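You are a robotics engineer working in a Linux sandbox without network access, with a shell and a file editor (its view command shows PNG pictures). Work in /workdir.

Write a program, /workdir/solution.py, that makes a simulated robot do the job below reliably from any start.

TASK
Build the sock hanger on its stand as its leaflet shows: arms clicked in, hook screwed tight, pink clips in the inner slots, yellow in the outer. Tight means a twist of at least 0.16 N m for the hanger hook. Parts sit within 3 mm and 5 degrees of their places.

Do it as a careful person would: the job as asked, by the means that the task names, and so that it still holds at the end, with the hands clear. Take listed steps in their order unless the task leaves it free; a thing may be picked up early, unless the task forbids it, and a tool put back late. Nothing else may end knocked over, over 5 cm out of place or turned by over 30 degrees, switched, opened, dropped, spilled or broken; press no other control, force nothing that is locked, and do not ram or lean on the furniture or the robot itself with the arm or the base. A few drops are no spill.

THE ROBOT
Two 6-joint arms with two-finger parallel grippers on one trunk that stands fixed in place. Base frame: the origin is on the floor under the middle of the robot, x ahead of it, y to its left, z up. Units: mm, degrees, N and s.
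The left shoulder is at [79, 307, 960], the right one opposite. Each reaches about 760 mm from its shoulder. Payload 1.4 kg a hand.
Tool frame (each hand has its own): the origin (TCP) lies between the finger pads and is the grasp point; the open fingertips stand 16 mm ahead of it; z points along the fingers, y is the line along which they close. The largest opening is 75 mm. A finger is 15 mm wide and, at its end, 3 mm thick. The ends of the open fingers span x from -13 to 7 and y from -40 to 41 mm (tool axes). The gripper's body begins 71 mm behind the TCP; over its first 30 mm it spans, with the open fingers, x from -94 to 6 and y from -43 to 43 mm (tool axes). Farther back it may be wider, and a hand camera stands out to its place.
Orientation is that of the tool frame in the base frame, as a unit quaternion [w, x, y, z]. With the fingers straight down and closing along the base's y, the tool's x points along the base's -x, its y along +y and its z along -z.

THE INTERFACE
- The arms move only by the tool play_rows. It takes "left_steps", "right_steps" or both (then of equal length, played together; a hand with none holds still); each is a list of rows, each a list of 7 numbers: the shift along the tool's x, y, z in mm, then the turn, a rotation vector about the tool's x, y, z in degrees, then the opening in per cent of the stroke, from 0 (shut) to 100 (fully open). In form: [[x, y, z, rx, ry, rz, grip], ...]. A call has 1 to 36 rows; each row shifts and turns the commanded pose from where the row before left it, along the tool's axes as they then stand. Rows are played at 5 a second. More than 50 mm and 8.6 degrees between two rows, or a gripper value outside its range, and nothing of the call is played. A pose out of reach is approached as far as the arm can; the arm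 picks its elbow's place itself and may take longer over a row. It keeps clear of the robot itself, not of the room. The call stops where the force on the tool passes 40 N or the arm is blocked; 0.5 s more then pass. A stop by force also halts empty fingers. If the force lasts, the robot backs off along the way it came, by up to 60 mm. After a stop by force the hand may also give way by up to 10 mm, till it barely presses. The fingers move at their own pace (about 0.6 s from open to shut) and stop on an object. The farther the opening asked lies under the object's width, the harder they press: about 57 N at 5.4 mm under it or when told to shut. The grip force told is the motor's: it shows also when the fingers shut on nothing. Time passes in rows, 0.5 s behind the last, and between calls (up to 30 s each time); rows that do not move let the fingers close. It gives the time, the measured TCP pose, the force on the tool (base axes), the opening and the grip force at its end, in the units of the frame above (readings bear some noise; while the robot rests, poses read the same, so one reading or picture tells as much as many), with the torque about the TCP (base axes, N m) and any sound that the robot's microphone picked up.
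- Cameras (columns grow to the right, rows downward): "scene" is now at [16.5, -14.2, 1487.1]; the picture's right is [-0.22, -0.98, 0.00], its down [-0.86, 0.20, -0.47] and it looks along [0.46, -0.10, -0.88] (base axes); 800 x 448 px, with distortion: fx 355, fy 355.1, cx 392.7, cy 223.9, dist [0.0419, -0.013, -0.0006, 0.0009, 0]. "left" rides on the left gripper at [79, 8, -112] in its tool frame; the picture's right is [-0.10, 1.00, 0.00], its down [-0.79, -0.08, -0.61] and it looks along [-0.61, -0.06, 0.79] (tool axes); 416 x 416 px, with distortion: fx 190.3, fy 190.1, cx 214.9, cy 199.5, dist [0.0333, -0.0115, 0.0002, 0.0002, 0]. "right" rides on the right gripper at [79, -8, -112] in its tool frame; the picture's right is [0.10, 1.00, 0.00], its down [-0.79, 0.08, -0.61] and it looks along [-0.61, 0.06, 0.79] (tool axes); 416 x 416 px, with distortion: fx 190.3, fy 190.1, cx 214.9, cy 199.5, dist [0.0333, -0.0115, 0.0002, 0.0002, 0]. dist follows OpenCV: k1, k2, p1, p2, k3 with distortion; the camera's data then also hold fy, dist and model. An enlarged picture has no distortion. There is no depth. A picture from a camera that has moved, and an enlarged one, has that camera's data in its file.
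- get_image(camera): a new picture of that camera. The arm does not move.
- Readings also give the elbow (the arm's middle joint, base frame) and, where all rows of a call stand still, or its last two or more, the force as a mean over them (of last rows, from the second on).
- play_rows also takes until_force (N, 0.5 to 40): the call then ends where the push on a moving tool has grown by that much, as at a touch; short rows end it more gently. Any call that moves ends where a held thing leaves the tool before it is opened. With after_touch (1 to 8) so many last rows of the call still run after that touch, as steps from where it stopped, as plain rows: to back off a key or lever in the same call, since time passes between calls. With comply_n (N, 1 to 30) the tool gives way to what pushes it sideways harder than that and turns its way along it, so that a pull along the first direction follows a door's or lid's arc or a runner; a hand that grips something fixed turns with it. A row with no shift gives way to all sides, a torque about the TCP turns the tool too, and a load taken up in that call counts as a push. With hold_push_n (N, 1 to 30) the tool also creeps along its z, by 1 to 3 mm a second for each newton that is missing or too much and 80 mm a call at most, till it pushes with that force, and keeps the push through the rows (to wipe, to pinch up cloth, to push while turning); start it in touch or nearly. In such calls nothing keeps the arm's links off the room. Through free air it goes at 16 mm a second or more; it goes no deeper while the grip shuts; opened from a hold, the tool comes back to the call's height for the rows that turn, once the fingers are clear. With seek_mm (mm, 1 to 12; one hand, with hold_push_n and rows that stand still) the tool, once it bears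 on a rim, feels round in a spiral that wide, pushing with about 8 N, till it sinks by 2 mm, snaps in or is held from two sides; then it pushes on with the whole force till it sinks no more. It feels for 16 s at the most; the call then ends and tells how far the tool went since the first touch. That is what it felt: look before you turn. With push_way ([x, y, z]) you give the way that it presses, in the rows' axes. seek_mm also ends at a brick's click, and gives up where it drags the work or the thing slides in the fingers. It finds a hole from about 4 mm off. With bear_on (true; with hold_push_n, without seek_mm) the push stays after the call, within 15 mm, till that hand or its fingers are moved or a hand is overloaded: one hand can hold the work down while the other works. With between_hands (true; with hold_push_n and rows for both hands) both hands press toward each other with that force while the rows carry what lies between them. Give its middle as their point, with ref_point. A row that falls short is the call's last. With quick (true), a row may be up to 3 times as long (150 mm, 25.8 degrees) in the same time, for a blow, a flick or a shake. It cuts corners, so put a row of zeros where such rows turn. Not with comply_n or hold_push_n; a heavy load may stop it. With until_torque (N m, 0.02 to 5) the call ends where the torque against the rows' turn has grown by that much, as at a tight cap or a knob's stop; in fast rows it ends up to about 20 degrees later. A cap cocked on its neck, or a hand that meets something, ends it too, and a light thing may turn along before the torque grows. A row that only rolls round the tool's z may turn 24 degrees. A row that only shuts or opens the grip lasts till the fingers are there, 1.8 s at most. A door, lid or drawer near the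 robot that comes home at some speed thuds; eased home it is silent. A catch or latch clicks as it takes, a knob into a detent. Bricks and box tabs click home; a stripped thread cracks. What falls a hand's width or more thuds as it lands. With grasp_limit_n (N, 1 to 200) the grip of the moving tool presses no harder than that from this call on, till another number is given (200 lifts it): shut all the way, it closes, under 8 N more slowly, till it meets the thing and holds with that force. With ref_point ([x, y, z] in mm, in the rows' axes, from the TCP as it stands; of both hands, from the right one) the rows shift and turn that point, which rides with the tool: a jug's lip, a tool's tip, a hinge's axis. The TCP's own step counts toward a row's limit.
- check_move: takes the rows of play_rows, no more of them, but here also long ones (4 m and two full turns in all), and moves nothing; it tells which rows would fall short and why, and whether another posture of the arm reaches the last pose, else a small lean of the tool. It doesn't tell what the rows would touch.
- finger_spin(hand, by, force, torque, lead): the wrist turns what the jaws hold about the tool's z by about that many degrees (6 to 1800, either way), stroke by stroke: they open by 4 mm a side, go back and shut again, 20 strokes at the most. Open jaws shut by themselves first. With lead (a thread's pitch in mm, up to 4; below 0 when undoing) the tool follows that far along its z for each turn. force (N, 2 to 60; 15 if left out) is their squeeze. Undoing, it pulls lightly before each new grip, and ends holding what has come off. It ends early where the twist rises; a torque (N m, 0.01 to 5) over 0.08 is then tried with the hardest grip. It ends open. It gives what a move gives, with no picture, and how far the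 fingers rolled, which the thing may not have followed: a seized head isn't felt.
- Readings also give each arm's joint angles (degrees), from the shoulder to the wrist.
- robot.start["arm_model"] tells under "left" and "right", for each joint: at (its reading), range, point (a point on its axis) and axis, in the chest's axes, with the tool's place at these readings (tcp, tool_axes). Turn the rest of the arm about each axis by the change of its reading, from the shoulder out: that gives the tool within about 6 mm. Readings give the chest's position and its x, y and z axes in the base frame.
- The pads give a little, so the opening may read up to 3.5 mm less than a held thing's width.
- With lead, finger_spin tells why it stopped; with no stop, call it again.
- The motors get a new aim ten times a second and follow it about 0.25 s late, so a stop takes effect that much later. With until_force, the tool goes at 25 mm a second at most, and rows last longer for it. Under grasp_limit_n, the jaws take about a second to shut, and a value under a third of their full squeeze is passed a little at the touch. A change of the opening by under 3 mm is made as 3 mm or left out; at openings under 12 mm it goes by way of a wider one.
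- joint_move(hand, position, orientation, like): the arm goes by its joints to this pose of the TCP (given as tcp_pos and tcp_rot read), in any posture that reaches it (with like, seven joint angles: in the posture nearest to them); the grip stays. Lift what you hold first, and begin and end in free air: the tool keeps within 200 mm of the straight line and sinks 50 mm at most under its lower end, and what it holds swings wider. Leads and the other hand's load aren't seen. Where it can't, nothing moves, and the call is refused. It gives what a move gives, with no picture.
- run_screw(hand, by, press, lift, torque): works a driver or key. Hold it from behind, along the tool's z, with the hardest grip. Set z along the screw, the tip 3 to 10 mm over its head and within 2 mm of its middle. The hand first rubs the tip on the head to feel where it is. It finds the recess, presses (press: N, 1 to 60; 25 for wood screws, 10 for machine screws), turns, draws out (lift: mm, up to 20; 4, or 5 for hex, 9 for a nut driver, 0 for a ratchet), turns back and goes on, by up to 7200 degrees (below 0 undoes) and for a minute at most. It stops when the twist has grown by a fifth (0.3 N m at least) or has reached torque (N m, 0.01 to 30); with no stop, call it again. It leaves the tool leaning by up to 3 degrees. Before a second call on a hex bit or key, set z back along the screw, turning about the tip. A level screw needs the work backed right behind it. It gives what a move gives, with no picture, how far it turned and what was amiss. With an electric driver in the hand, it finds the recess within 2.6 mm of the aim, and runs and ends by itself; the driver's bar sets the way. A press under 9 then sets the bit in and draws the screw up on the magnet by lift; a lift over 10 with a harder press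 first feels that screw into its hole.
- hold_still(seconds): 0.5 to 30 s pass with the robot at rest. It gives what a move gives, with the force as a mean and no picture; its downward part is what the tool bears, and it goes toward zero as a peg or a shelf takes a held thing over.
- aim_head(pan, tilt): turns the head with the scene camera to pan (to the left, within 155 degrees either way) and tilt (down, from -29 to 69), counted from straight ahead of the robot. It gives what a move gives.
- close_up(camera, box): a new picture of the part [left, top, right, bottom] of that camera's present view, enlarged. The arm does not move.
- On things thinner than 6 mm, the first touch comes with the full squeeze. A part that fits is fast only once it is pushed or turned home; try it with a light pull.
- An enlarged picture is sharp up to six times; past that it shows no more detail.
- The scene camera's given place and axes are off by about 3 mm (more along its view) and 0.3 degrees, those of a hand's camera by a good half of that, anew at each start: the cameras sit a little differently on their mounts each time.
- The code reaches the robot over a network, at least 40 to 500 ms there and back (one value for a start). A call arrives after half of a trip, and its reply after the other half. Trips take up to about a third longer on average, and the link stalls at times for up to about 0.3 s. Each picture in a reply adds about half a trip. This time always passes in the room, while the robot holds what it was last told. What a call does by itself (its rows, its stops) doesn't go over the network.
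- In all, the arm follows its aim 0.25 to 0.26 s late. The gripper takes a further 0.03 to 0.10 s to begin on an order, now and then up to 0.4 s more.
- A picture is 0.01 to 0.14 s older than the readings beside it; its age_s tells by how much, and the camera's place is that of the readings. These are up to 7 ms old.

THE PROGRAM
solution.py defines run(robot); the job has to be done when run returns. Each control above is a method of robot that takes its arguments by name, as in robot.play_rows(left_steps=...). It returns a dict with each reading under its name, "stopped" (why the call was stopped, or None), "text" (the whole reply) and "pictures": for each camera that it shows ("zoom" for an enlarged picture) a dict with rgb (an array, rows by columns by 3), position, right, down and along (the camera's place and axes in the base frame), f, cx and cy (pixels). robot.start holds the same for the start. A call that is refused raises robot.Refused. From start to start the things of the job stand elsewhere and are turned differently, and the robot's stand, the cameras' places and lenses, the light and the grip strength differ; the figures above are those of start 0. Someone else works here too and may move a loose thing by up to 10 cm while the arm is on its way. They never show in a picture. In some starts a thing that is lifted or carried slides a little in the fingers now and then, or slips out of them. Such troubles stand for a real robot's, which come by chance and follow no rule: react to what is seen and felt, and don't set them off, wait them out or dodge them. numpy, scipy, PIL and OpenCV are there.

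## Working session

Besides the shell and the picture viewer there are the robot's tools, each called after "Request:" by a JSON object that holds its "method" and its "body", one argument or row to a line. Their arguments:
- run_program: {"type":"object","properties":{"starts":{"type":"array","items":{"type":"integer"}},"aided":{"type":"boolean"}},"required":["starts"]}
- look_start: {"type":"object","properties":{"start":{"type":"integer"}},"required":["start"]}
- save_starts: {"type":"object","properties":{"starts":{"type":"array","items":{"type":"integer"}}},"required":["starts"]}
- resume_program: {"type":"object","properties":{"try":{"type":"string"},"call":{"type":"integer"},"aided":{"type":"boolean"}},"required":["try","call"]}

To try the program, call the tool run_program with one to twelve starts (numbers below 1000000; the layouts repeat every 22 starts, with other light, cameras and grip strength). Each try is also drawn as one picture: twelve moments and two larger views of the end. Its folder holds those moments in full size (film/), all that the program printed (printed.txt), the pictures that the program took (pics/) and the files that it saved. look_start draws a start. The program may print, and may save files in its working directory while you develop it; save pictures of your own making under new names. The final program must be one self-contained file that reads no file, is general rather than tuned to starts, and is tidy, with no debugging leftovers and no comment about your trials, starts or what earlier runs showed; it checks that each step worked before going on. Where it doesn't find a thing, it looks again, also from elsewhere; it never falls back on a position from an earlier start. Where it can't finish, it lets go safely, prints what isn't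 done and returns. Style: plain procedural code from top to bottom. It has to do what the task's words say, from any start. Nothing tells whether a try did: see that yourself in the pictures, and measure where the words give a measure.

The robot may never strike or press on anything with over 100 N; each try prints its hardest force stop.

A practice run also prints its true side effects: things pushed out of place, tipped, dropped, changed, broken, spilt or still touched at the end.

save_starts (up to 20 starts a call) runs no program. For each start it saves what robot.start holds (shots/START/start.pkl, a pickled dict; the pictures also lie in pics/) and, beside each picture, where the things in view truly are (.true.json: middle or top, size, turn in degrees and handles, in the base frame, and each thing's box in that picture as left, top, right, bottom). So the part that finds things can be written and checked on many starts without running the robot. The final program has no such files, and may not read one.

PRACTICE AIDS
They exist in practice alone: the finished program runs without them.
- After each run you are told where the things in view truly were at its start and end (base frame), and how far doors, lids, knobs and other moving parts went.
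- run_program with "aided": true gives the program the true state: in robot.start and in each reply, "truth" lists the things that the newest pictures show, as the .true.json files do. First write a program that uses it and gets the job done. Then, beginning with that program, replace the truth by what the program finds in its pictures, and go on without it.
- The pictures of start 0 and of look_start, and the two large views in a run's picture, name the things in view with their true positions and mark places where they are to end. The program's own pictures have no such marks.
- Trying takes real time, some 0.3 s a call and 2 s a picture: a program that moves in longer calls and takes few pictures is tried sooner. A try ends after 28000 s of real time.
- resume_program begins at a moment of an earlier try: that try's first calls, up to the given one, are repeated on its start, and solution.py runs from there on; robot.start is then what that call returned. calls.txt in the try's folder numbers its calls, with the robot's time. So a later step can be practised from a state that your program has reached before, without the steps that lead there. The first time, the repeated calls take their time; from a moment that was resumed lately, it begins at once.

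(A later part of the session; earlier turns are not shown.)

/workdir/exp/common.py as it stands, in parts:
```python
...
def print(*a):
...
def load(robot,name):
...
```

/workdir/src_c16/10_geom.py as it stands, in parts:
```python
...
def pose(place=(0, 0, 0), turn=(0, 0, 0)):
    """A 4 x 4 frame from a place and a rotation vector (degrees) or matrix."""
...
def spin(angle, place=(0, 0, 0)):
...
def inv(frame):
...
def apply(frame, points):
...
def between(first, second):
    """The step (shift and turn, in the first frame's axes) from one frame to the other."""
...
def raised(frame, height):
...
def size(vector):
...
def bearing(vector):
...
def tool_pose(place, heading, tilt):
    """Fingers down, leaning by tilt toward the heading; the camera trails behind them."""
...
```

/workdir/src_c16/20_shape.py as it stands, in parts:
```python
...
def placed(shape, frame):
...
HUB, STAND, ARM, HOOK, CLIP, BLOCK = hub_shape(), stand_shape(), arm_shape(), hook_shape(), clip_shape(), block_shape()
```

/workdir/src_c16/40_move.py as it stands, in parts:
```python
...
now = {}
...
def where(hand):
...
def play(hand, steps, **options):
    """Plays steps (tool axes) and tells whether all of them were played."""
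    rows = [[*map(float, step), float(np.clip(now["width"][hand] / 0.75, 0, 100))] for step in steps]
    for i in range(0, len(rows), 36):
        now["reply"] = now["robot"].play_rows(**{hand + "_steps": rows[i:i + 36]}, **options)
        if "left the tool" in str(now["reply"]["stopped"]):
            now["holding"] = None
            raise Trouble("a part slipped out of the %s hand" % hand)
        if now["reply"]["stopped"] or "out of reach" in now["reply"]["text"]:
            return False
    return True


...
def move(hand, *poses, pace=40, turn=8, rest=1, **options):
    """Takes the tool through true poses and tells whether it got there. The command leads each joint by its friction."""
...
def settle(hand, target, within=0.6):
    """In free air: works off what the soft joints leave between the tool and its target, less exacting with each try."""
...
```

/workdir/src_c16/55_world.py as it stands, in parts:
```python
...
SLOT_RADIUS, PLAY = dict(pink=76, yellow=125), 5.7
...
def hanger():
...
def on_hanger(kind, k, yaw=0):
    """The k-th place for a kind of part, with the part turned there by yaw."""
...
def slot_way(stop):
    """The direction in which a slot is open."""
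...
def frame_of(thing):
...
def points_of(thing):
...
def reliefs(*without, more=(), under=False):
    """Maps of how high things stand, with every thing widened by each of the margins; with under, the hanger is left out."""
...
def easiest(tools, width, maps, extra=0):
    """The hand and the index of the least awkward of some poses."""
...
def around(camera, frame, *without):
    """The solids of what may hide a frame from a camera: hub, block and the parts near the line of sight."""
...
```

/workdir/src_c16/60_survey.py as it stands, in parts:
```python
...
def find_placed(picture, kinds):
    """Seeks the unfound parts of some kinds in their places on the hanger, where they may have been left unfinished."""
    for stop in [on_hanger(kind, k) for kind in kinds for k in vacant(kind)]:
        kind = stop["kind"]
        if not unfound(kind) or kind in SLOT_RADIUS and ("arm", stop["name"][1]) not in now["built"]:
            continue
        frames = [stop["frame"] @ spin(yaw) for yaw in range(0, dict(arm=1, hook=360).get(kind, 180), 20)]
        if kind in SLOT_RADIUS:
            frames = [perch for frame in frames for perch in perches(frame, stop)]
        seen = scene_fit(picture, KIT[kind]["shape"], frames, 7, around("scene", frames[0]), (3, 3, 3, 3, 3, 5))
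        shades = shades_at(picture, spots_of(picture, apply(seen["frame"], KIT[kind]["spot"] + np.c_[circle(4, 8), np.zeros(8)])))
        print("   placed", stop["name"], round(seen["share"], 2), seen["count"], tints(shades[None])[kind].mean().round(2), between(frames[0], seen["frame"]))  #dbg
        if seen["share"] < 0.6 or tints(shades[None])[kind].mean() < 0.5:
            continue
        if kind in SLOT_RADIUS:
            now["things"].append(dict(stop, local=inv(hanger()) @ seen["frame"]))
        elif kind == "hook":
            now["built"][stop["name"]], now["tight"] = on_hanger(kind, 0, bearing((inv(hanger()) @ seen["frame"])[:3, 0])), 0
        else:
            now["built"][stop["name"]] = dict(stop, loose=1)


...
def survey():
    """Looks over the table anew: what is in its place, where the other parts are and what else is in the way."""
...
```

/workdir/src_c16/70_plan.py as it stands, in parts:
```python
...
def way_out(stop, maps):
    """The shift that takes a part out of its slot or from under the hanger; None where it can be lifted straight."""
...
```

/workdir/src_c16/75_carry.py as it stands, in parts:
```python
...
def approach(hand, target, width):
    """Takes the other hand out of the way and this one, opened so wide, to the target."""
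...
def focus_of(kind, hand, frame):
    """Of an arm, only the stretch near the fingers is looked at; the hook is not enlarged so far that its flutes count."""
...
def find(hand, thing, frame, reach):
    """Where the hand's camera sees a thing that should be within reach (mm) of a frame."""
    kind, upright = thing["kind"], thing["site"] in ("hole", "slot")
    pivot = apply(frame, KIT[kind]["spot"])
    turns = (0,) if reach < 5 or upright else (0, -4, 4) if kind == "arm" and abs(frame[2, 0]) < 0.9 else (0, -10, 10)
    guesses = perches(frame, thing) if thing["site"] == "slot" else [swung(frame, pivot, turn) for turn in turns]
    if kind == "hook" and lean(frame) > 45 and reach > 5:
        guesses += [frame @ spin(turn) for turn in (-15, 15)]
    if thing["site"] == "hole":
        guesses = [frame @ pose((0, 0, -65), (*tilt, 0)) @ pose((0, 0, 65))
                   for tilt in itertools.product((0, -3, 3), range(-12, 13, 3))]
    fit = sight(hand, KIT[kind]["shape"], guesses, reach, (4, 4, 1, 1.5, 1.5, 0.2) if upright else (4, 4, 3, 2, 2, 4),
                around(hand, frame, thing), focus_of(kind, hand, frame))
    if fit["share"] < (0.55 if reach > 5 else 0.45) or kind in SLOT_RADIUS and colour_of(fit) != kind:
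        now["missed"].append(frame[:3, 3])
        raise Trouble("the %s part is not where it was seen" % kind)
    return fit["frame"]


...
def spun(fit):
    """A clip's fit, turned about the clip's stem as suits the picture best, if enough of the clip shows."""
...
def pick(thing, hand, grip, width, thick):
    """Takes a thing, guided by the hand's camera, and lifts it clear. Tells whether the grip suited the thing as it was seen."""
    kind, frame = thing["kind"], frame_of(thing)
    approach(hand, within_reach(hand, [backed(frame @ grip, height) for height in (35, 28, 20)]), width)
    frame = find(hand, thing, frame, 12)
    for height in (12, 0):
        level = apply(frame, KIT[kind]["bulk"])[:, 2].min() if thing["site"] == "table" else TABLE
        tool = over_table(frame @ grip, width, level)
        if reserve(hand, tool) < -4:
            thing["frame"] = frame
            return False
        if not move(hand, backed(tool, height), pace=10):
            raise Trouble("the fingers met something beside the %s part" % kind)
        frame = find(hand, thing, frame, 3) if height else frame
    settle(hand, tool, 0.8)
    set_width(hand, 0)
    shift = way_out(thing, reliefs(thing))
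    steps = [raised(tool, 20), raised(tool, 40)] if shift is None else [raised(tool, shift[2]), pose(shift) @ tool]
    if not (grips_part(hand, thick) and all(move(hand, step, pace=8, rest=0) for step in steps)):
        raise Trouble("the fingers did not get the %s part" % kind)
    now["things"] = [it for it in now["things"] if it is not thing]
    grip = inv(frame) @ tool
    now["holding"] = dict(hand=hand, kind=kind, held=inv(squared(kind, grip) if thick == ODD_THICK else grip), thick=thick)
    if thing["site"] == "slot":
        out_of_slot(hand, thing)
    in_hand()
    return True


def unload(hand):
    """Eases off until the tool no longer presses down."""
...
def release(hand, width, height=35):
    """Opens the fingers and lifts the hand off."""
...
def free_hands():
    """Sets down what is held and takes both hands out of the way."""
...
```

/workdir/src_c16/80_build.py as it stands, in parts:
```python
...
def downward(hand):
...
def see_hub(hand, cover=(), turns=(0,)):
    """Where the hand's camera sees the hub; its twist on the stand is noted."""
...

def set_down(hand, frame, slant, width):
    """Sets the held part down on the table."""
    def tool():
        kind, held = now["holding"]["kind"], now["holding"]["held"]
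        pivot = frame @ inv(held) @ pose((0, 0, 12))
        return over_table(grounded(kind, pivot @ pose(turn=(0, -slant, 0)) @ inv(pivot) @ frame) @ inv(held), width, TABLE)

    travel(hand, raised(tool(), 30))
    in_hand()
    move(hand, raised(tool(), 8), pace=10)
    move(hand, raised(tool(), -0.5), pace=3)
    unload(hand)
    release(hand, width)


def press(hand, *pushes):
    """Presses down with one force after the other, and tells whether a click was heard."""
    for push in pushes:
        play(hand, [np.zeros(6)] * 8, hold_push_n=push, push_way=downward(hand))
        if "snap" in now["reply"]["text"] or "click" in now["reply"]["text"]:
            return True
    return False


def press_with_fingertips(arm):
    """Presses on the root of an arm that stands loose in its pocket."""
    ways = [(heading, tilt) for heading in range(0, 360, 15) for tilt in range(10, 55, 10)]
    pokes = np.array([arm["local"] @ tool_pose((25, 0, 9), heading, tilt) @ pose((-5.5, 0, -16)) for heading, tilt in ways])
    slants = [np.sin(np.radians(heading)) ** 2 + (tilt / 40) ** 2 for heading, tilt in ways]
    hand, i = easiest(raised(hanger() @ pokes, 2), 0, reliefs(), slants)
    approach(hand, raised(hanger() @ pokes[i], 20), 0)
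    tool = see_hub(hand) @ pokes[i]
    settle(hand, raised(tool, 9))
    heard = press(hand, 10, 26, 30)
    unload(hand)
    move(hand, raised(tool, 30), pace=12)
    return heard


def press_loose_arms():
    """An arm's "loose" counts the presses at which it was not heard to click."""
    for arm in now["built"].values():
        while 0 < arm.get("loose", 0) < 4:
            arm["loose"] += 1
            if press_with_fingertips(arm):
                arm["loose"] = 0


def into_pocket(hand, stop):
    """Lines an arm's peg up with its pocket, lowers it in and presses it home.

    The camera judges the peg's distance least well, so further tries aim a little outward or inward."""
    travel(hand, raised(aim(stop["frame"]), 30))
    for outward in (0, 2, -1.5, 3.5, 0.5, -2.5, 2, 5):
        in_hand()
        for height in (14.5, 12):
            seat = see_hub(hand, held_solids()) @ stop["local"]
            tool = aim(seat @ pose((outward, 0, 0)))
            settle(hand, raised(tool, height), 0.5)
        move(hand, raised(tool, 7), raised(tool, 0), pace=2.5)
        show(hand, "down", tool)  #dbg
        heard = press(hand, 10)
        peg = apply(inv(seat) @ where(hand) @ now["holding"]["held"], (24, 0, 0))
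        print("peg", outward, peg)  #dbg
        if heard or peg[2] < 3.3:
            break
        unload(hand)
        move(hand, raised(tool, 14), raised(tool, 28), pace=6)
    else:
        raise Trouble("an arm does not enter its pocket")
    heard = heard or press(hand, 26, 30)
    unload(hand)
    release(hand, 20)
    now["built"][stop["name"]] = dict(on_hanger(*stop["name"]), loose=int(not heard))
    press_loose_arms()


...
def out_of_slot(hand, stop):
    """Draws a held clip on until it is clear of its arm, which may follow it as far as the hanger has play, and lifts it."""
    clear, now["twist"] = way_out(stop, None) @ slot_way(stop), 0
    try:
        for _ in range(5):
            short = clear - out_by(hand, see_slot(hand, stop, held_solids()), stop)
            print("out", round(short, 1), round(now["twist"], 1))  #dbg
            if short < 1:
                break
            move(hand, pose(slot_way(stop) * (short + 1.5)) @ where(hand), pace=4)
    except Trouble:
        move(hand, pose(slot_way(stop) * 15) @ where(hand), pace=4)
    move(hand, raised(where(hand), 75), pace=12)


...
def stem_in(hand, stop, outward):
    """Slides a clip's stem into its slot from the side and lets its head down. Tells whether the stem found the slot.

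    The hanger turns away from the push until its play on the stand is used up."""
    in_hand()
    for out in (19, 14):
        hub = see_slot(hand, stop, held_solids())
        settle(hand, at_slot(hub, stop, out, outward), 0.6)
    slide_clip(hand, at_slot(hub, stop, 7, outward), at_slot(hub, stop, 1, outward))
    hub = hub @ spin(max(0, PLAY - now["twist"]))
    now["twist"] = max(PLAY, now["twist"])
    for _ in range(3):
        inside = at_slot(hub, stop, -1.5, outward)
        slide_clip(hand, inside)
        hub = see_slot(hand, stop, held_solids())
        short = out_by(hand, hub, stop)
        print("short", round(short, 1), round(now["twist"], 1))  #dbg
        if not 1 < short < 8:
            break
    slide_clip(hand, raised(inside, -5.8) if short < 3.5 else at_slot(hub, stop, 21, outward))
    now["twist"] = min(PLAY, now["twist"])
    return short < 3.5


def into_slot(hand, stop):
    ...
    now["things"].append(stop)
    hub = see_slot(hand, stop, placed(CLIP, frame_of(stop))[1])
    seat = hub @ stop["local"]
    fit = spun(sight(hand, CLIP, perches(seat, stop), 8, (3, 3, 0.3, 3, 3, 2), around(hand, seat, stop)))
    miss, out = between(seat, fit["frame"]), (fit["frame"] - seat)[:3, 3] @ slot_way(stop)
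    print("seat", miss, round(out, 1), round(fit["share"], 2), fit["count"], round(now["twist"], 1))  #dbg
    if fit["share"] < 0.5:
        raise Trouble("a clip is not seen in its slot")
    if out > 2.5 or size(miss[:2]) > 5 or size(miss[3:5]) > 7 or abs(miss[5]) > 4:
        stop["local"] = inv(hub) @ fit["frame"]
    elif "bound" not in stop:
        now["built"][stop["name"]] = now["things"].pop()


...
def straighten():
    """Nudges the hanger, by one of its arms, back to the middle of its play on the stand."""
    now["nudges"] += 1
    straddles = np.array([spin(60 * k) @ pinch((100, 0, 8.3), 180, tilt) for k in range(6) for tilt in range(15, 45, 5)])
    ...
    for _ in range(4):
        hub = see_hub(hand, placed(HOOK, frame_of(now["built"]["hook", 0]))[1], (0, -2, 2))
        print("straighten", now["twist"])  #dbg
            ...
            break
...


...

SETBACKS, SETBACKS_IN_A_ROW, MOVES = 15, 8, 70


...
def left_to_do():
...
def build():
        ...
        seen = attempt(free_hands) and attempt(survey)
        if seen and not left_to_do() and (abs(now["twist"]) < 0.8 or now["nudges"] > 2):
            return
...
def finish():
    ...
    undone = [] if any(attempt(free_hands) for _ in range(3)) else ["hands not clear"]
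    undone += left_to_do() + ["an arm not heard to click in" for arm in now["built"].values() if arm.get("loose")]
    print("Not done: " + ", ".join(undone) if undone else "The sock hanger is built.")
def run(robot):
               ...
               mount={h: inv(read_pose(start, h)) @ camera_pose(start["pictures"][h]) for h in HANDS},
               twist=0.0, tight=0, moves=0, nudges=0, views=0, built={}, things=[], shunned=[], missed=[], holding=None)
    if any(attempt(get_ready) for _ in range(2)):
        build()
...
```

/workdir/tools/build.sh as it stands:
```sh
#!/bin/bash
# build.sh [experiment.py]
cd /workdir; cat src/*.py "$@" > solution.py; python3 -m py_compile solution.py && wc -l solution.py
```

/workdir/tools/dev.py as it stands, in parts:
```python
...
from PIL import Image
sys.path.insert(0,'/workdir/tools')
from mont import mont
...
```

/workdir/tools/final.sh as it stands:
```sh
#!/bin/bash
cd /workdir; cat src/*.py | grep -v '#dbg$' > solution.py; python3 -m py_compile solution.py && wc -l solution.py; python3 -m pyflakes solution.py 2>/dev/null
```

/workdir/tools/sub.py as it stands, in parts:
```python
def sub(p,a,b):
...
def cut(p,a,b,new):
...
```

View /tmp/v.png

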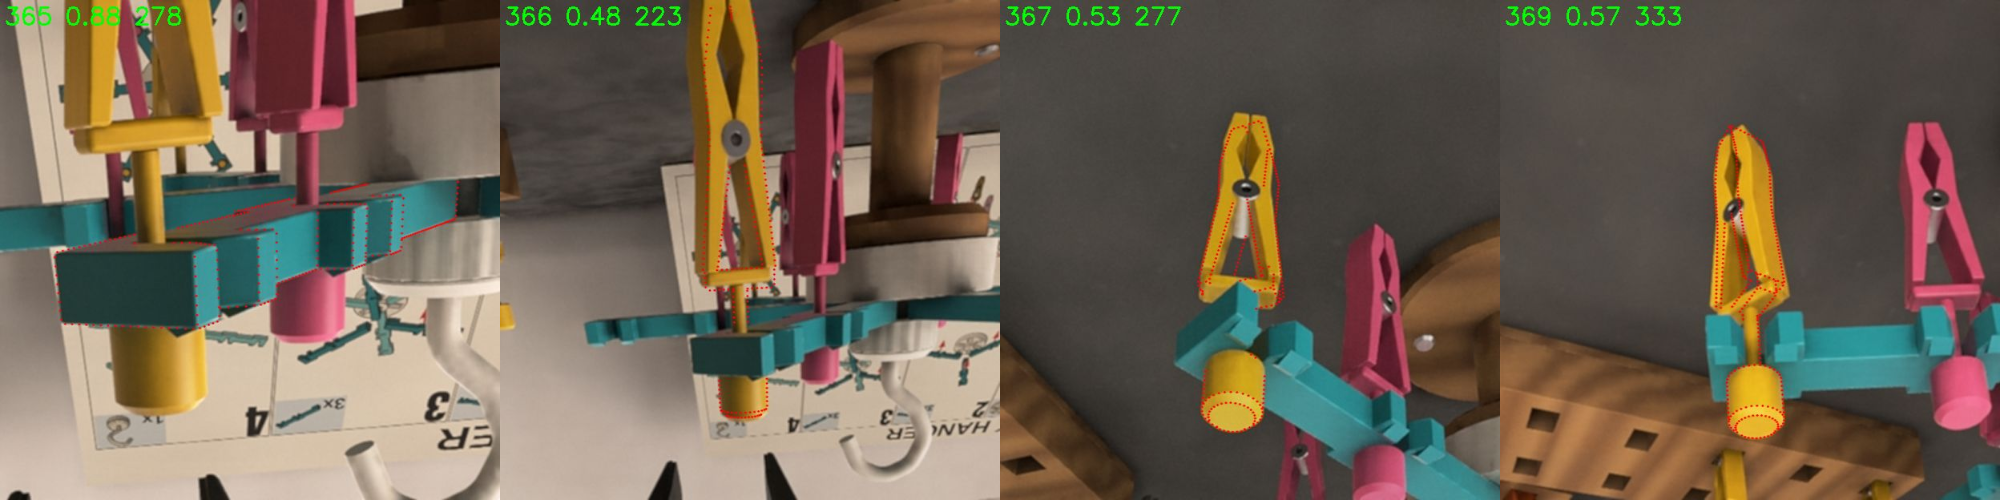

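```bash
cd /workdir; cat > /tmp/e1.py <<'E'
import sys; sys.path.insert(0,'/workdir/tools')
from sub import *
sub('40','''    """Plays steps (tool axes) and tells whether all of them were played."""
''','''    """Plays steps (tool axes) and tells whether all of them were played. Arms snap as they click in and pop as they come loose."""
''')
sub('40','''        if "left the tool" in str(now["reply"]["stopped"]):
''','''        snaps, pops = map(now["reply"]["text"].count, ("snap", "pop"))
        now["clicks"] += snaps - pops
        if pops:
            now["suspect"] = where(hand)[:3, 3]
        if "left the tool" in str(now["reply"]["stopped"]):
''')
sub('60','''            now["built"][stop["name"]] = dict(stop, loose=1)
''','''            now["built"][stop["name"]], now["suspect"] = stop, points_of(stop).mean(0)
''')
cut('80','def press(hand','def into_pocket','''def press(hand, *pushes):
    """Presses down with one force after the other, and tells whether a click was heard."""
    clicks = now["clicks"]
    for push in pushes:
        play(hand, [np.zeros(6)] * 8, hold_push_n=push, push_way=downward(hand))
        if now["clicks"] > clicks:
            return True
    return False


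def standing_arms():
    return [thing for thing in now["built"].values() if thing["kind"] == "arm"]


def loose_arm():
    """While more arms stand than have clicked: the one to press next, starting where the last one went in or a pop was heard."""
    def trust(arm):
        return 45 * now["pressed"].count(arm["name"]) + abs(bearing(apply(inv(frame_of(arm)), now["suspect"])))

    if len(standing_arms()) > now["clicks"] and len(now["pressed"]) < PRESSES:
        return min(standing_arms(), key=trust)


def press_with_fingertips(arm):
    """Presses on the root of an arm that may stand loose in its pocket, if a hand has room there."""
    now["pressed"].append(arm["name"])
    ways = list(itertools.product((25, 29, 33), range(0, 360, 15), range(10, 65, 10)))
    pokes = np.array([arm["local"] @ tool_pose((x, 0, 9), heading, tilt) @ pose((-5.5, 0, -16)) for x, heading, tilt in ways])
    poorer = [(x - 25) / 2 + np.sin(np.radians(heading)) ** 2 + (tilt / 40) ** 2 for x, heading, tilt in ways]
    try:
        hand, i = easiest(raised(hanger() @ pokes, 2), 0, reliefs(), poorer)
    except Trouble:
        return
    print("poke", arm["name"], hand, ways[i], now["clicks"])  #dbg
    approach(hand, raised(hanger() @ pokes[i], 20), 0)
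    tool = see_hub(hand, hook_solids()) @ pokes[i]
    settle(hand, raised(tool, 9))
    press(hand, 10, 26, 30)
    unload(hand)
    move(hand, raised(tool, 30), pace=12)


def press_loose_arms():
    while loose_arm():
        press_with_fingertips(loose_arm())


''')
sub('80','''    heard = heard or press(hand, 26, 30)
    unload(hand)
    release(hand, 20)
    now["built"][stop["name"]] = dict(on_hanger(*stop["name"]), loose=int(not heard))
''','''    if not heard:
        press(hand, 26, 30)
    unload(hand)
    release(hand, 20)
    now["built"][stop["name"]], now["suspect"] = on_hanger(*stop["name"]), points_of(stop).mean(0)
''')
sub('80','''def set_down(hand''','''def hook_solids():
    return placed(HOOK, frame_of(now["built"]["hook", 0]))[1] if ("hook", 0) in now["built"] else ()


def set_down(hand''')
sub('80','''see_hub(hand, placed(HOOK, frame_of(now["built"]["hook", 0]))[1], (0, -2, 2))''','''see_hub(hand, hook_solids(), (0, -2, 2))''')
sub('80','''SETBACKS, SETBACKS_IN_A_ROW, MOVES = 15, 8, 70
''','''SETBACKS, SETBACKS_IN_A_ROW, MOVES, PRESSES = 15, 8, 70, 16
''')
sub('80','''        if seen and not left_to_do() and (abs''','''        if seen and not left_to_do() and not loose_arm() and (abs''')
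sub('80','''["an arm not heard to click in" for arm in now["built"].values() if arm.get("loose")]''','''["an arm not heard to click in"] * (len(standing_arms()) > now["clicks"])''')
sub('80','''               twist=0.0, tight=0, moves=0, nudges=0, views=0, built={}, things=[], shunned=[], missed=[], holding=None)
''','''               twist=0.0, tight=0, clicks=0, moves=0, nudges=0, views=0, holding=None, suspect=None,
               built={}, things=[], shunned=[], missed=[], pressed=[])
''')
# out of slot
sub('80','''    clear, now["twist"] = way_out(stop, None) @ slot_way(stop), 0
''','''    clear, now["twist"] = way_out(stop, None) @ slot_way(stop) + 4, 0
''')
# crooked seat
sub('80','''    if out > 2.5 or size(miss[:2]) > 5 or size(miss[3:5]) > 7 or abs(miss[5]) > 4:
        stop["local"] = inv(hub) @ fit["frame"]
''','''    if fit["share"] < 0.6 or out > 2.5 or size(miss[:2]) > 5 or size(miss[3:5]) > 7 or abs(miss[5]) > 4:
        stop.update(local=inv(hub) @ fit["frame"], bound=stop.get("bound", stop["name"]))
''')
sub('80','''        if not 1 < short < 8:
''','''        if not (3.5 if now["twist"] > PLAY + 1 else 1) < short < 8:
''')
sub('75','''                around(hand, frame, thing), focus_of(kind, hand, frame))
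    if fit["share"] < (0.55''','''                around(hand, frame, thing), focus_of(kind, hand, frame))
    fit = spun(fit) if thing["site"] == "slot" and reach > 5 else fit
    if fit["share"] < (0.55''')
sub('75','''    frame = find(hand, thing, frame, 12)
    for height in (12, 0):
''','''    frame = find(hand, thing, frame, 12)
    turn = between(frame_of(thing), frame)[5]
    if thing["site"] == "slot" and abs(turn) > 8:
        print("   turned", turn)  #dbg
        thing["local"] = thing["local"] @ spin(turn)
        return False
    for height in (12, 0):
''')
E
python3 /tmp/e1.py; grep -n "def bearing" -A3 src/10_geom.py; grep -n "def wrap" -A3 src/10_geom.py; grep -n "def apply" -A4 src/10_geom.py; grep -n "loose" src/*.py; cat tools/dev.py
```

```text
84:def bearing(vector):
85-    return float(np.degrees(np.arctan2(vector[1], vector[0])))
86-
87-
98:def wrap(angle, period=360):
99-    return (angle + period / 2) % period - period / 2
100-
101-
48:def apply(frame, points):
49-    return np.asarray(points, float) @ frame[:3, :3].T + frame[:3, 3]
50-
51-
52-def nudged(frame, step):
src/40_move.py:91:    """Plays steps (tool axes) and tells whether all of them were played. Arms snap as they click in and pop as they come loose."""
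src/80_build.py:63:def loose_arm():
src/80_build.py:73:    """Presses on the root of an arm that may stand loose in its pocket, if a hand has room there."""
src/80_build.py:91:def press_loose_arms():
src/80_build.py:92:    while loose_arm():
src/80_build.py:93:        press_with_fingertips(loose_arm())
src/80_build.py:123:    press_loose_arms()
src/80_build.py:469:    press_loose_arms()
src/80_build.py:500:        if seen and not left_to_do() and not loose_arm() and (abs(now["twist"]) < 0.8 or now["nudges"] > 2):
import glob,json,pickle,sys,time,os
for _f in sorted(glob.glob('/workdir/src/*.py')): exec(compile(open(_f).read(),_f,'exec'))
from PIL import Image
sys.path.insert(0,'/workdir/tools')
from mont import mont
np.set_printoptions(precision=2,suppress=True,linewidth=170)
def loadpic(f):
    p=json.load(open(f.replace('.png','.json')))
    p['rgb']=cv2.imread(f)[:,:,::-1].copy()
    return p
def draw(p,m,X,cover=(),scale=2,im=None,col=(255,0,0)):
    if im is None:im=cv2.resize(p['rgb'],None,fx=scale,fy=scale,interpolation=cv2.INTER_CUBIC)
    for u in in_sight(p,m,X,cover)[1]:
        cv2.circle(im,tuple(int(v) for v in((u+.5)*scale-.5)*16),12,col,-1,cv2.LINE_AA,4)
    return im
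def sheet(ims,n,scale=1,name='/tmp/a.png'):
    mont([Image.fromarray(i) if isinstance(i,np.ndarray) else i for i in ims],n,name,scale)
import inspect
def defaults(fn):return {k:v.default for k,v in inspect.signature(fn).parameters.items() if v.default is not inspect._empty}
_ns=[];_mode=[None,0]
def edge(start,end,first,second,curved=False):
    start,end=np.array(start,float),np.array(end,float);n=max(1,round(size(end-start)/1.2))
    if _mode[0]=='rec':_ns.append(n)
    if _mode[0]=='play':n=_ns[_mode[1]];_mode[1]+=1
    return [[*(start+(end-start)*(i+.5)/n),*unit(end-start),*first,*second,curved] for i in range(n)]
def bundle(fn,par,free,obs,Xs,spans,sig=None,psig=3):
    """obs: (picture, group, args, cover, pre) ; view = pre@Xs[group]"""
    X0=list(Xs);par=dict(par);p0=dict(par);nf=len(free);D=np.zeros((len(Xs),6));sig=np.array(sig if sig is not None else [[10]*6]*len(Xs),float)
    for span in spans:
        cache={};A=[];b=[];w=[]
        for p,g,args,cover,pre in obs:
            if args not in cache:
                _ns.clear();_mode[0]='rec';m=fn(*args,**par);J=[]
                for k in free:
                    _mode[:]=['play',0];J.append((fn(*args,**{**par,k:par[k]+.01})[0][:,:3]-m[0][:,:3]))
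                _mode[0]=None;cache[args]=m,J
            m,J=cache[args];X=pre@nudged(X0[g],D[g])
            rows,spots,nn=in_sight(p,m,X,cover)
            if len(rows)<5:continue
            off,wt=nearest_edges(p,spots,nn,span);P=m[0][rows,:3]
            a=np.zeros((len(rows),nf+6*len(Xs)))
            for i,j in enumerate(J):a[:,i]=((pixels(p,apply(X,P+j[rows]))-spots)*nn).sum(1)/.01
            for i,d in enumerate(np.eye(6)*.01):a[:,nf+6*g+i]=((pixels(p,apply(pre@nudged(X0[g],D[g]+d),P))-spots)*nn).sum(1)/.01
            A.append(a);b.append(off);w.append(wt)
        A=np.vstack(A);b=np.concatenate(b);w=np.concatenate(w);K=1/np.r_[[psig]*nf,sig.ravel()]**2;cur=np.r_[[par[k]-p0[k] for k in free],D.ravel()];c=np.zeros(len(K))
        for k in range(10):
            t=.5*w/(1+((A@c-b)/(max(.5,span/4)*(3 if k<3 else 1)))**2)
            c=np.linalg.solve(A.T@(A*t[:,None])+np.diag(K),A.T@(t*b)-K*cur)
        for k,v in zip(free,c):par[k]+=v
        D+=c[nf:].reshape(-1,6)
    print({k:round(float(v),2) for k,v in par.items()},'share',np.mean((abs(A@c-b)<1)&(w>.15)).round(2))
    return par,[nudged(X,d) for X,d in zip(X0,D)],D
def state(s,run=None):
    f=sorted(glob.glob(f'/workdir/runs/{run or "*"}_start{s}/state.pkl'))[0 if run is None else -1]
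    now.clear();now.update(pickle.load(open(f,'rb')));return now['pano']
```

```bash
cd /workdir; ls runs/056_start120/at0[3-4]*.pkl; python3 - <<'E'
import pickle,glob
for f in glob.glob('/workdir/runs/056_start120/at03*.pkl')+['/workdir/runs/056_start121/at1300.pkl']:
    n=pickle.load(open(f,'rb'));print(f,n['reply']['clock'],list(n['built']))
E
cat > /tmp/resume.py <<'E'
def main(robot):
    late=robot.start['clock']>2000
    load(robot,'/workdir/runs/056_start121/at1300.pkl' if late else '/workdir/runs/056_start120/at0356.pkl')
    now.update(clicks=5 if late else 4,pressed=[],suspect=np.array([477.1,-42.7,918] if late else [496.98,-148.55,827.59]))
    press_loose_arms();print('clicks',now['clicks'],now['pressed']);_print('clicks',now['clicks'],now['pressed'])
    free_hands();survey()
E
```

```text
runs/056_start120/at0324.pkl
runs/056_start120/at0356.pkl
runs/056_start120/at0402.pkl
runs/056_start120/at0421.pkl
/workdir/runs/056_start120/at0324.pkl 609.5 [('arm', 4), ('arm', 2), ('arm', 0), ('arm', 5)]
/workdir/runs/056_start120/at0356.pkl 655.3 [('arm', 4), ('arm', 2), ('arm', 0), ('arm', 5), ('arm', 3)]
/workdir/runs/056_start121/at1300.pkl 2493.6 [('arm', 1), ('arm', 5), ('arm', 3), ('arm', 0), ('arm', 4), ('arm', 2), ('hook', 0), ('pink', 0), ('pink', 1), ('pink', 5), ('pink', 2), ('pink', 4), ('pink', 3), ('yellow', 5), ('yellow', 2)]
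```

```bash
cd /workdir; tools/build.sh exp/common.py /tmp/resume.py
```

```text
2453 solution.py
```

Request:
{"method": "resume_program", "body": {
  "try": "056_start120",
  "call": 356
}}

```text
start 120: the program ran to its end; ended at 685 s after 23 calls; force stops 0; side effects: none; picture: runs/057_start120/film.png
truly, at the start (base frame, mm): hanger arm middle [447.0, 164.0, 738.0], turned -125.0 degrees; pink hanger clip middle [421.0, -89.0, 769.0], turned -160.0 degrees; yellow hanger clip middle [380.0, -105.0, 769.0], turned -160.0 degrees; hanger arm middle [486.0, 136.0, 738.0], turned -125.0 degrees; pink hanger clip middle [395.0, -146.0, 769.0], turned -160.0 degrees; yellow hanger clip middle [437.0, -131.0, 769.0], turned -160.0 degrees; hanger arm middle [526.0, 109.0, 738.0], turned -125.0 degrees; pink hanger clip middle [452.0, -172.0, 769.0], turned -160.0 degrees; yellow hanger clip middle [411.0, -187.0, 769.0], turned -160.0 degrees; hanger arm middle [565.0, 82.0, 738.0], turned -125.0 degrees; pink hanger clip middle [426.0, -228.0, 769.0], turned -160.0 degrees; yellow hanger clip middle [467.0, -213.0, 769.0], turned -160.0 degrees; hanger arm middle [605.0, 55.0, 738.0], turned -125.0 degrees; pink hanger clip middle [483.0, -254.0, 769.0], turned -160.0 degrees; yellow hanger clip middle [441.0, -270.0, 769.0], turned -160.0 degrees; hanger arm middle [644.0, 27.0, 738.0], turned -125.0 degrees
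truly, at the end (base frame, mm): hanger arm middle [448.0, -101.0, 810.0], turned 164.0 degrees; pink hanger clip middle [384.0, -134.0, 769.0], turned 176.0 degrees; yellow hanger clip middle [340.0, -130.0, 769.0], turned 176.0 degrees; hanger arm middle [592.0, -146.0, 810.0], turned -16.0 degrees; pink hanger clip middle [336.0, -174.0, 769.0], turned 176.0 degrees; yellow hanger clip middle [380.0, -178.0, 769.0], turned 175.0 degrees; hanger arm middle [464.0, -174.0, 810.0], turned -137.0 degrees; pink hanger clip middle [376.0, -221.0, 769.0], turned 176.0 degrees; yellow hanger clip middle [332.0, -218.0, 769.0], turned 176.0 degrees; hanger arm middle [536.0, -197.0, 810.0], turned -76.0 degrees; pink hanger clip middle [329.0, -262.0, 769.0], turned 176.0 degrees; yellow hanger clip middle [373.0, -265.0, 769.0], turned 176.0 degrees; hanger arm middle [577.0, 259.0, 726.0], turned 100.0 degrees; pink hanger clip middle [370.0, -309.0, 769.0], turned 177.0 degrees; yellow hanger clip middle [326.0, -306.0, 769.0], turned 177.0 degrees; hanger arm middle [575.0, -73.0, 810.0], turned 44.0 degrees
clicks 5 [('arm', 3)]
[]
calls 379 real 322 built 5
```

Request:
{"method": "resume_program", "body": {
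  "try": "056_start121",
  "call": 1300
}}

```text
start 121: the program ran to its end; ended at 2533 s after 23 calls; force stops 0; side effects: none; picture: runs/058_start121/film.png
truly, at the start (base frame, mm): hanger arm middle [346.0, 235.0, 738.0], turned -100.0 degrees; pink hanger clip middle [455.0, -251.0, 769.0], turned -81.0 degrees; yellow hanger clip middle [461.0, -294.0, 769.0], turned -81.0 degrees; hanger arm middle [393.0, 227.0, 738.0], turned -100.0 degrees; pink hanger clip middle [505.0, -287.0, 769.0], turned -81.0 degrees; yellow hanger clip middle [498.0, -244.0, 769.0], turned -81.0 degrees; hanger arm middle [403.0, 61.0, 726.0], turned 14.0 degrees; pink hanger clip middle [542.0, -237.0, 769.0], turned -81.0 degrees; yellow hanger clip middle [548.0, -281.0, 769.0], turned -81.0 degrees; hanger arm middle [488.0, 210.0, 738.0], turned -100.0 degrees; pink hanger clip middle [592.0, -274.0, 769.0], turned -81.0 degrees; yellow hanger clip middle [585.0, -230.0, 769.0], turned -81.0 degrees; hanger arm middle [535.0, 202.0, 738.0], turned -100.0 degrees; pink hanger clip middle [629.0, -224.0, 769.0], turned -81.0 degrees; yellow hanger clip middle [635.0, -267.0, 769.0], turned -81.0 degrees; hanger arm middle [582.0, 194.0, 738.0], turned -100.0 degrees
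truly, at the end (base frame, mm): hanger arm middle [535.0, -49.0, 810.0], turned -157.0 degrees; pink hanger clip middle [674.0, 11.0, 788.0], turned -157.0 degrees; yellow hanger clip middle [461.0, -294.0, 769.0], turned -81.0 degrees; hanger arm middle [597.0, -95.0, 810.0], turned -95.0 degrees; pink hanger clip middle [596.0, -95.0, 788.0], turned -99.0 degrees; yellow hanger clip middle [504.0, 53.0, 788.0], turned -37.0 degrees; hanger arm middle [674.0, 10.0, 810.0], turned 25.0 degrees; pink hanger clip middle [612.0, 55.0, 788.0], turned -96.0 degrees; yellow hanger clip middle [706.0, -94.0, 788.0], turned -35.0 degrees; hanger arm middle [666.0, -65.0, 810.0], turned -35.0 degrees; pink hanger clip middle [543.0, 25.0, 788.0], turned -42.0 degrees; yellow hanger clip middle [585.0, -230.0, 769.0], turned -81.0 degrees; hanger arm middle [614.0, 55.0, 810.0], turned 84.0 degrees; pink hanger clip middle [667.0, -65.0, 788.0], turned -35.0 degrees; yellow hanger clip middle [635.0, -267.0, 769.0], turned -81.0 degrees; hanger arm middle [544.0, 25.0, 810.0], turned 145.0 degrees
clicks 6 [('arm', 3)]
[]
calls 1323 real 1264 built 15
```

```bash
cd /workdir; grep -n "check ('pink', 2)\|pop\|'pink', 2)" runs/056_start121/log.txt | cut -c1-150; cat runs/058_start121/log.txt | cut -c1-170 | head -40; n=$(grep -n "slot ('pink', 2)" runs/056_start121/log.txt | tail -1 | cut -d: -f1); sed -n "$n,$((n+32))p" runs/056_start121/log.txt | cut -c1-170
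```

```text
504:   placed ('pink', 2) 0.5 103 0.0 [  1.23  -4.26   0.71 -14.07   5.07  39.42]
576:1625.1 pink hole [ 593. -265.  802.] right -> slot ('pink', 2)   65 40 [0.1, 0.0, 0.0]
648:   check ('pink', 2) 0.73 229 [ 0.64  0.3   0.33 -0.18  0.56  1.93]
865:   check ('pink', 2) 0.74 229 [ 0.42  0.47  0.31 -0.3   0.78  1.47]
891:   check ('pink', 2) 0.74 229 [ 0.41  0.51  0.31 -0.28  0.79  1.66]
909:   play#1277 out_of_slot  l t 2458.1 [477.1  -42.73 918.22]  F [-0.4  0.1 -2.9] op 11.4  ['heard: pop']
1045:   check ('pink', 2) 0.77 219 [-0.39  0.97  0.15 -0.48  0.7  -3.05]
1077:   check ('pink', 2) 0.9 239 [-0.44  1.07  0.23 -0.68  0.82 -3.71]
poke ('arm', 3) left (29, 135, 60) 5
   way 7 [863, 905, 898, 896, 899, 908, 851] 1.0
   arrival 5.4
   fit 1 see_hub l 0.71 363 [ 1.66  1.37 -0.33 -0.02 -0.39 -0.23]
   play#1308 press_with_fingertips 10 l t 2512.0 [582.39 -32.23 826.12]  F [-2.   1.3  5.9] op 0.0  ['heard: snap']
clicks 6 [('arm', 3)]
   way 7 [874, 915, 915, 915, 915, 915, 934, 1010] 1.0
   check ('arm', 1) 0.9 413 [ 0.47 -0.52  0.28 -0.52 -0.31 -0.02]
   check ('arm', 5) 0.72 438 [0.5  0.14 0.45 0.32 0.17 0.37]
   check ('arm', 3) 0.84 479 [-0.7   0.72  0.38  0.1   0.46 -1.29]
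   check ('arm', 0) 0.75 377 [ 0.89 -0.11  0.6  -0.14  0.31 -0.06]
   check ('arm', 4) 0.88 440 [ 0.44  0.28  0.23  0.55 -0.13  0.37]
   check ('arm', 2) 0.79 463 [-0.18 -0.46  0.1  -0.62 -0.26  0.19]
   check ('hook', 0) 0.89 386 [ 0.06  0.1   0.9  -1.15  0.01  0.39]
   check ('pink', 0) 0.88 190 [ 0.4  -0.3   0.24  0.37 -0.09  1.68]
   check ('pink', 1) 0.89 240 [ 0.2   0.17  0.17 -1.01 -0.06  0.56]
   check ('pink', 5) 0.7 227 [ 1.3  -0.39  0.71  0.57 -0.12  3.49]
   check ('pink', 2) 0.86 259 [-0.44  0.66  0.19 -1.03  0.62 -3.64]
   check ('pink', 4) 0.83 260 [-0.5  -1.08 -0.22 -1.48  0.35 -1.76]
   check ('pink', 3) 0.9 259 [ 0.31 -0.3   0.03 -0.59 -1.22  3.04]
   check ('yellow', 5) 0.85 268 [-0.66  1.94 -0.31  0.43 -0.5   1.33]
   check ('yellow', 2) 0.87 298 [-0.5  -1.09  0.93  0.74 -0.32  0.52]
   leaflet 0.83 727 [-32.33  -2.25   1.43   0.     0.    -0.33]
   lying scene block [465 131] 0.44 0.95 [ 568. -248.  721.] [-0.  0.  1.]
survey [] 4 built 15 twist -5.5
1625.1 pink hole [ 593. -265.  802.] right -> slot ('pink', 2)   65 40 [0.1, 0.0, 0.0]
   way 7 [860, 896, 897, 896] 1.0
   fit 233 find r 0.89 150 [15.94 -0.32 -2.46 -0.33 12.12  0.04]
   fit 234 find r 0.71 165 [13.99 -0.21 -1.73  0.21 12.49 -0.02]
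   fit 235 in_hand r 0.79 272 [-0.02  0.83  0.16  0.82 -0.28 -0.03]
   held pink 0.81 267 [-0.03  1.46 -0.05  0.78 -0.27 -2.02]
   way 102 [860, 940, 943, 943, 959] 9.0
   fit 236 in_hand r 0.69 303 [ 0.25 -1.13  0.31 -0.5  -0.05  0.01]
   fit 237 in_hand r 0.79 303 [  0.47  -5.43   1.39 -27.51  -0.99   0.15]
   held pink 0.82 305 [ 0.2  -1.51  0.49 -0.32 -0.1   2.01]
   fit 238 see_slot r 0.93 383 [ 0.38 -2.55 -0.94 -1.26 -0.37 -1.11]
   fit 239 in_hand r 0.76 166 [-0.19  0.43 -0.18 -0.07 -0.02  0.01]
   held pink 0.76 166 [-0.19  0.43 -0.18 -0.07 -0.02  0.01]
   fit 240 see_slot r 0.9 385 [ 1.06 -1.44 -0.96 -0.49 -0.15  0.97]
   settle 4 [ 1.34  0.24  0.6  -0.03  0.02  0.06] 39
   fit 241 see_slot r 0.9 384 [ 0.48 -0.96 -0.5  -0.56 -0.12  0.96]
   fit 242 see_slot r 0.89 342 [-0.59 -1.39  0.35 -0.17 -0.1  -0.27]
short -4.3 4.7
   fit 243 see_slot r 0.91 352 [ 0.4  -1.57  0.22 -0.64 -0.11  0.72]
   fit 244 into_slot r 0.82 316 [ 0.15 -0.5   0.93 -1.44 -0.26  1.22]
seat [ 0.17 -0.82  1.12 -1.21 -0.09  3.22] -0.8 0.82 300 4.4
--- call 855 real 1526
1682.4 pink hole [ 507. -279.  802.] right -> slot ('pink', 4)   10 35 [0.0, 0.0]
   way 6 [863, 899, 901, 900, 876] 1.0
   fit 245 find r 0.79 191 [15.87 -0.18 -1.17  1.23 12.48 -0.11]
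   fit 246 find r 0.74 206 [14.24  0.68 -2.64 -0.2  12.21  0.03]
   fit 247 in_hand r 0.78 291 [-0.06  0.12 -0.98 -0.8  -0.57 -0.01]
   held pink 0.78 291 [-0.06  0.12 -0.98 -0.8  -0.57 -0.01]
   way 90 [861, 883, 885, 883, 943] 8.0
   fit 248 in_hand r 0.79 308 [-0.02  0.73 -0.41 -0.55  0.15  0.  ]
   held pink 0.79 308 [-0.02  0.73 -0.41 -0.55  0.15  0.  ]
   fit 249 see_slot r 0.87 331 [ 1.26  1.52 -0.57  0.71 -0.03  1.04]
   fit 250 in_hand r 0.82 307 [-0.12  0.38 -0.17 -0.15 -0.05  0.  ]
```

```bash
cd /workdir; tools/final.sh; python3 tools/lint.py; cp -r src src_c18; tools/build.sh exp/common.py
```

```text
2351 solution.py
unused {'run'}
long [(669, 131)]
blank3 []
2447 solution.py
```

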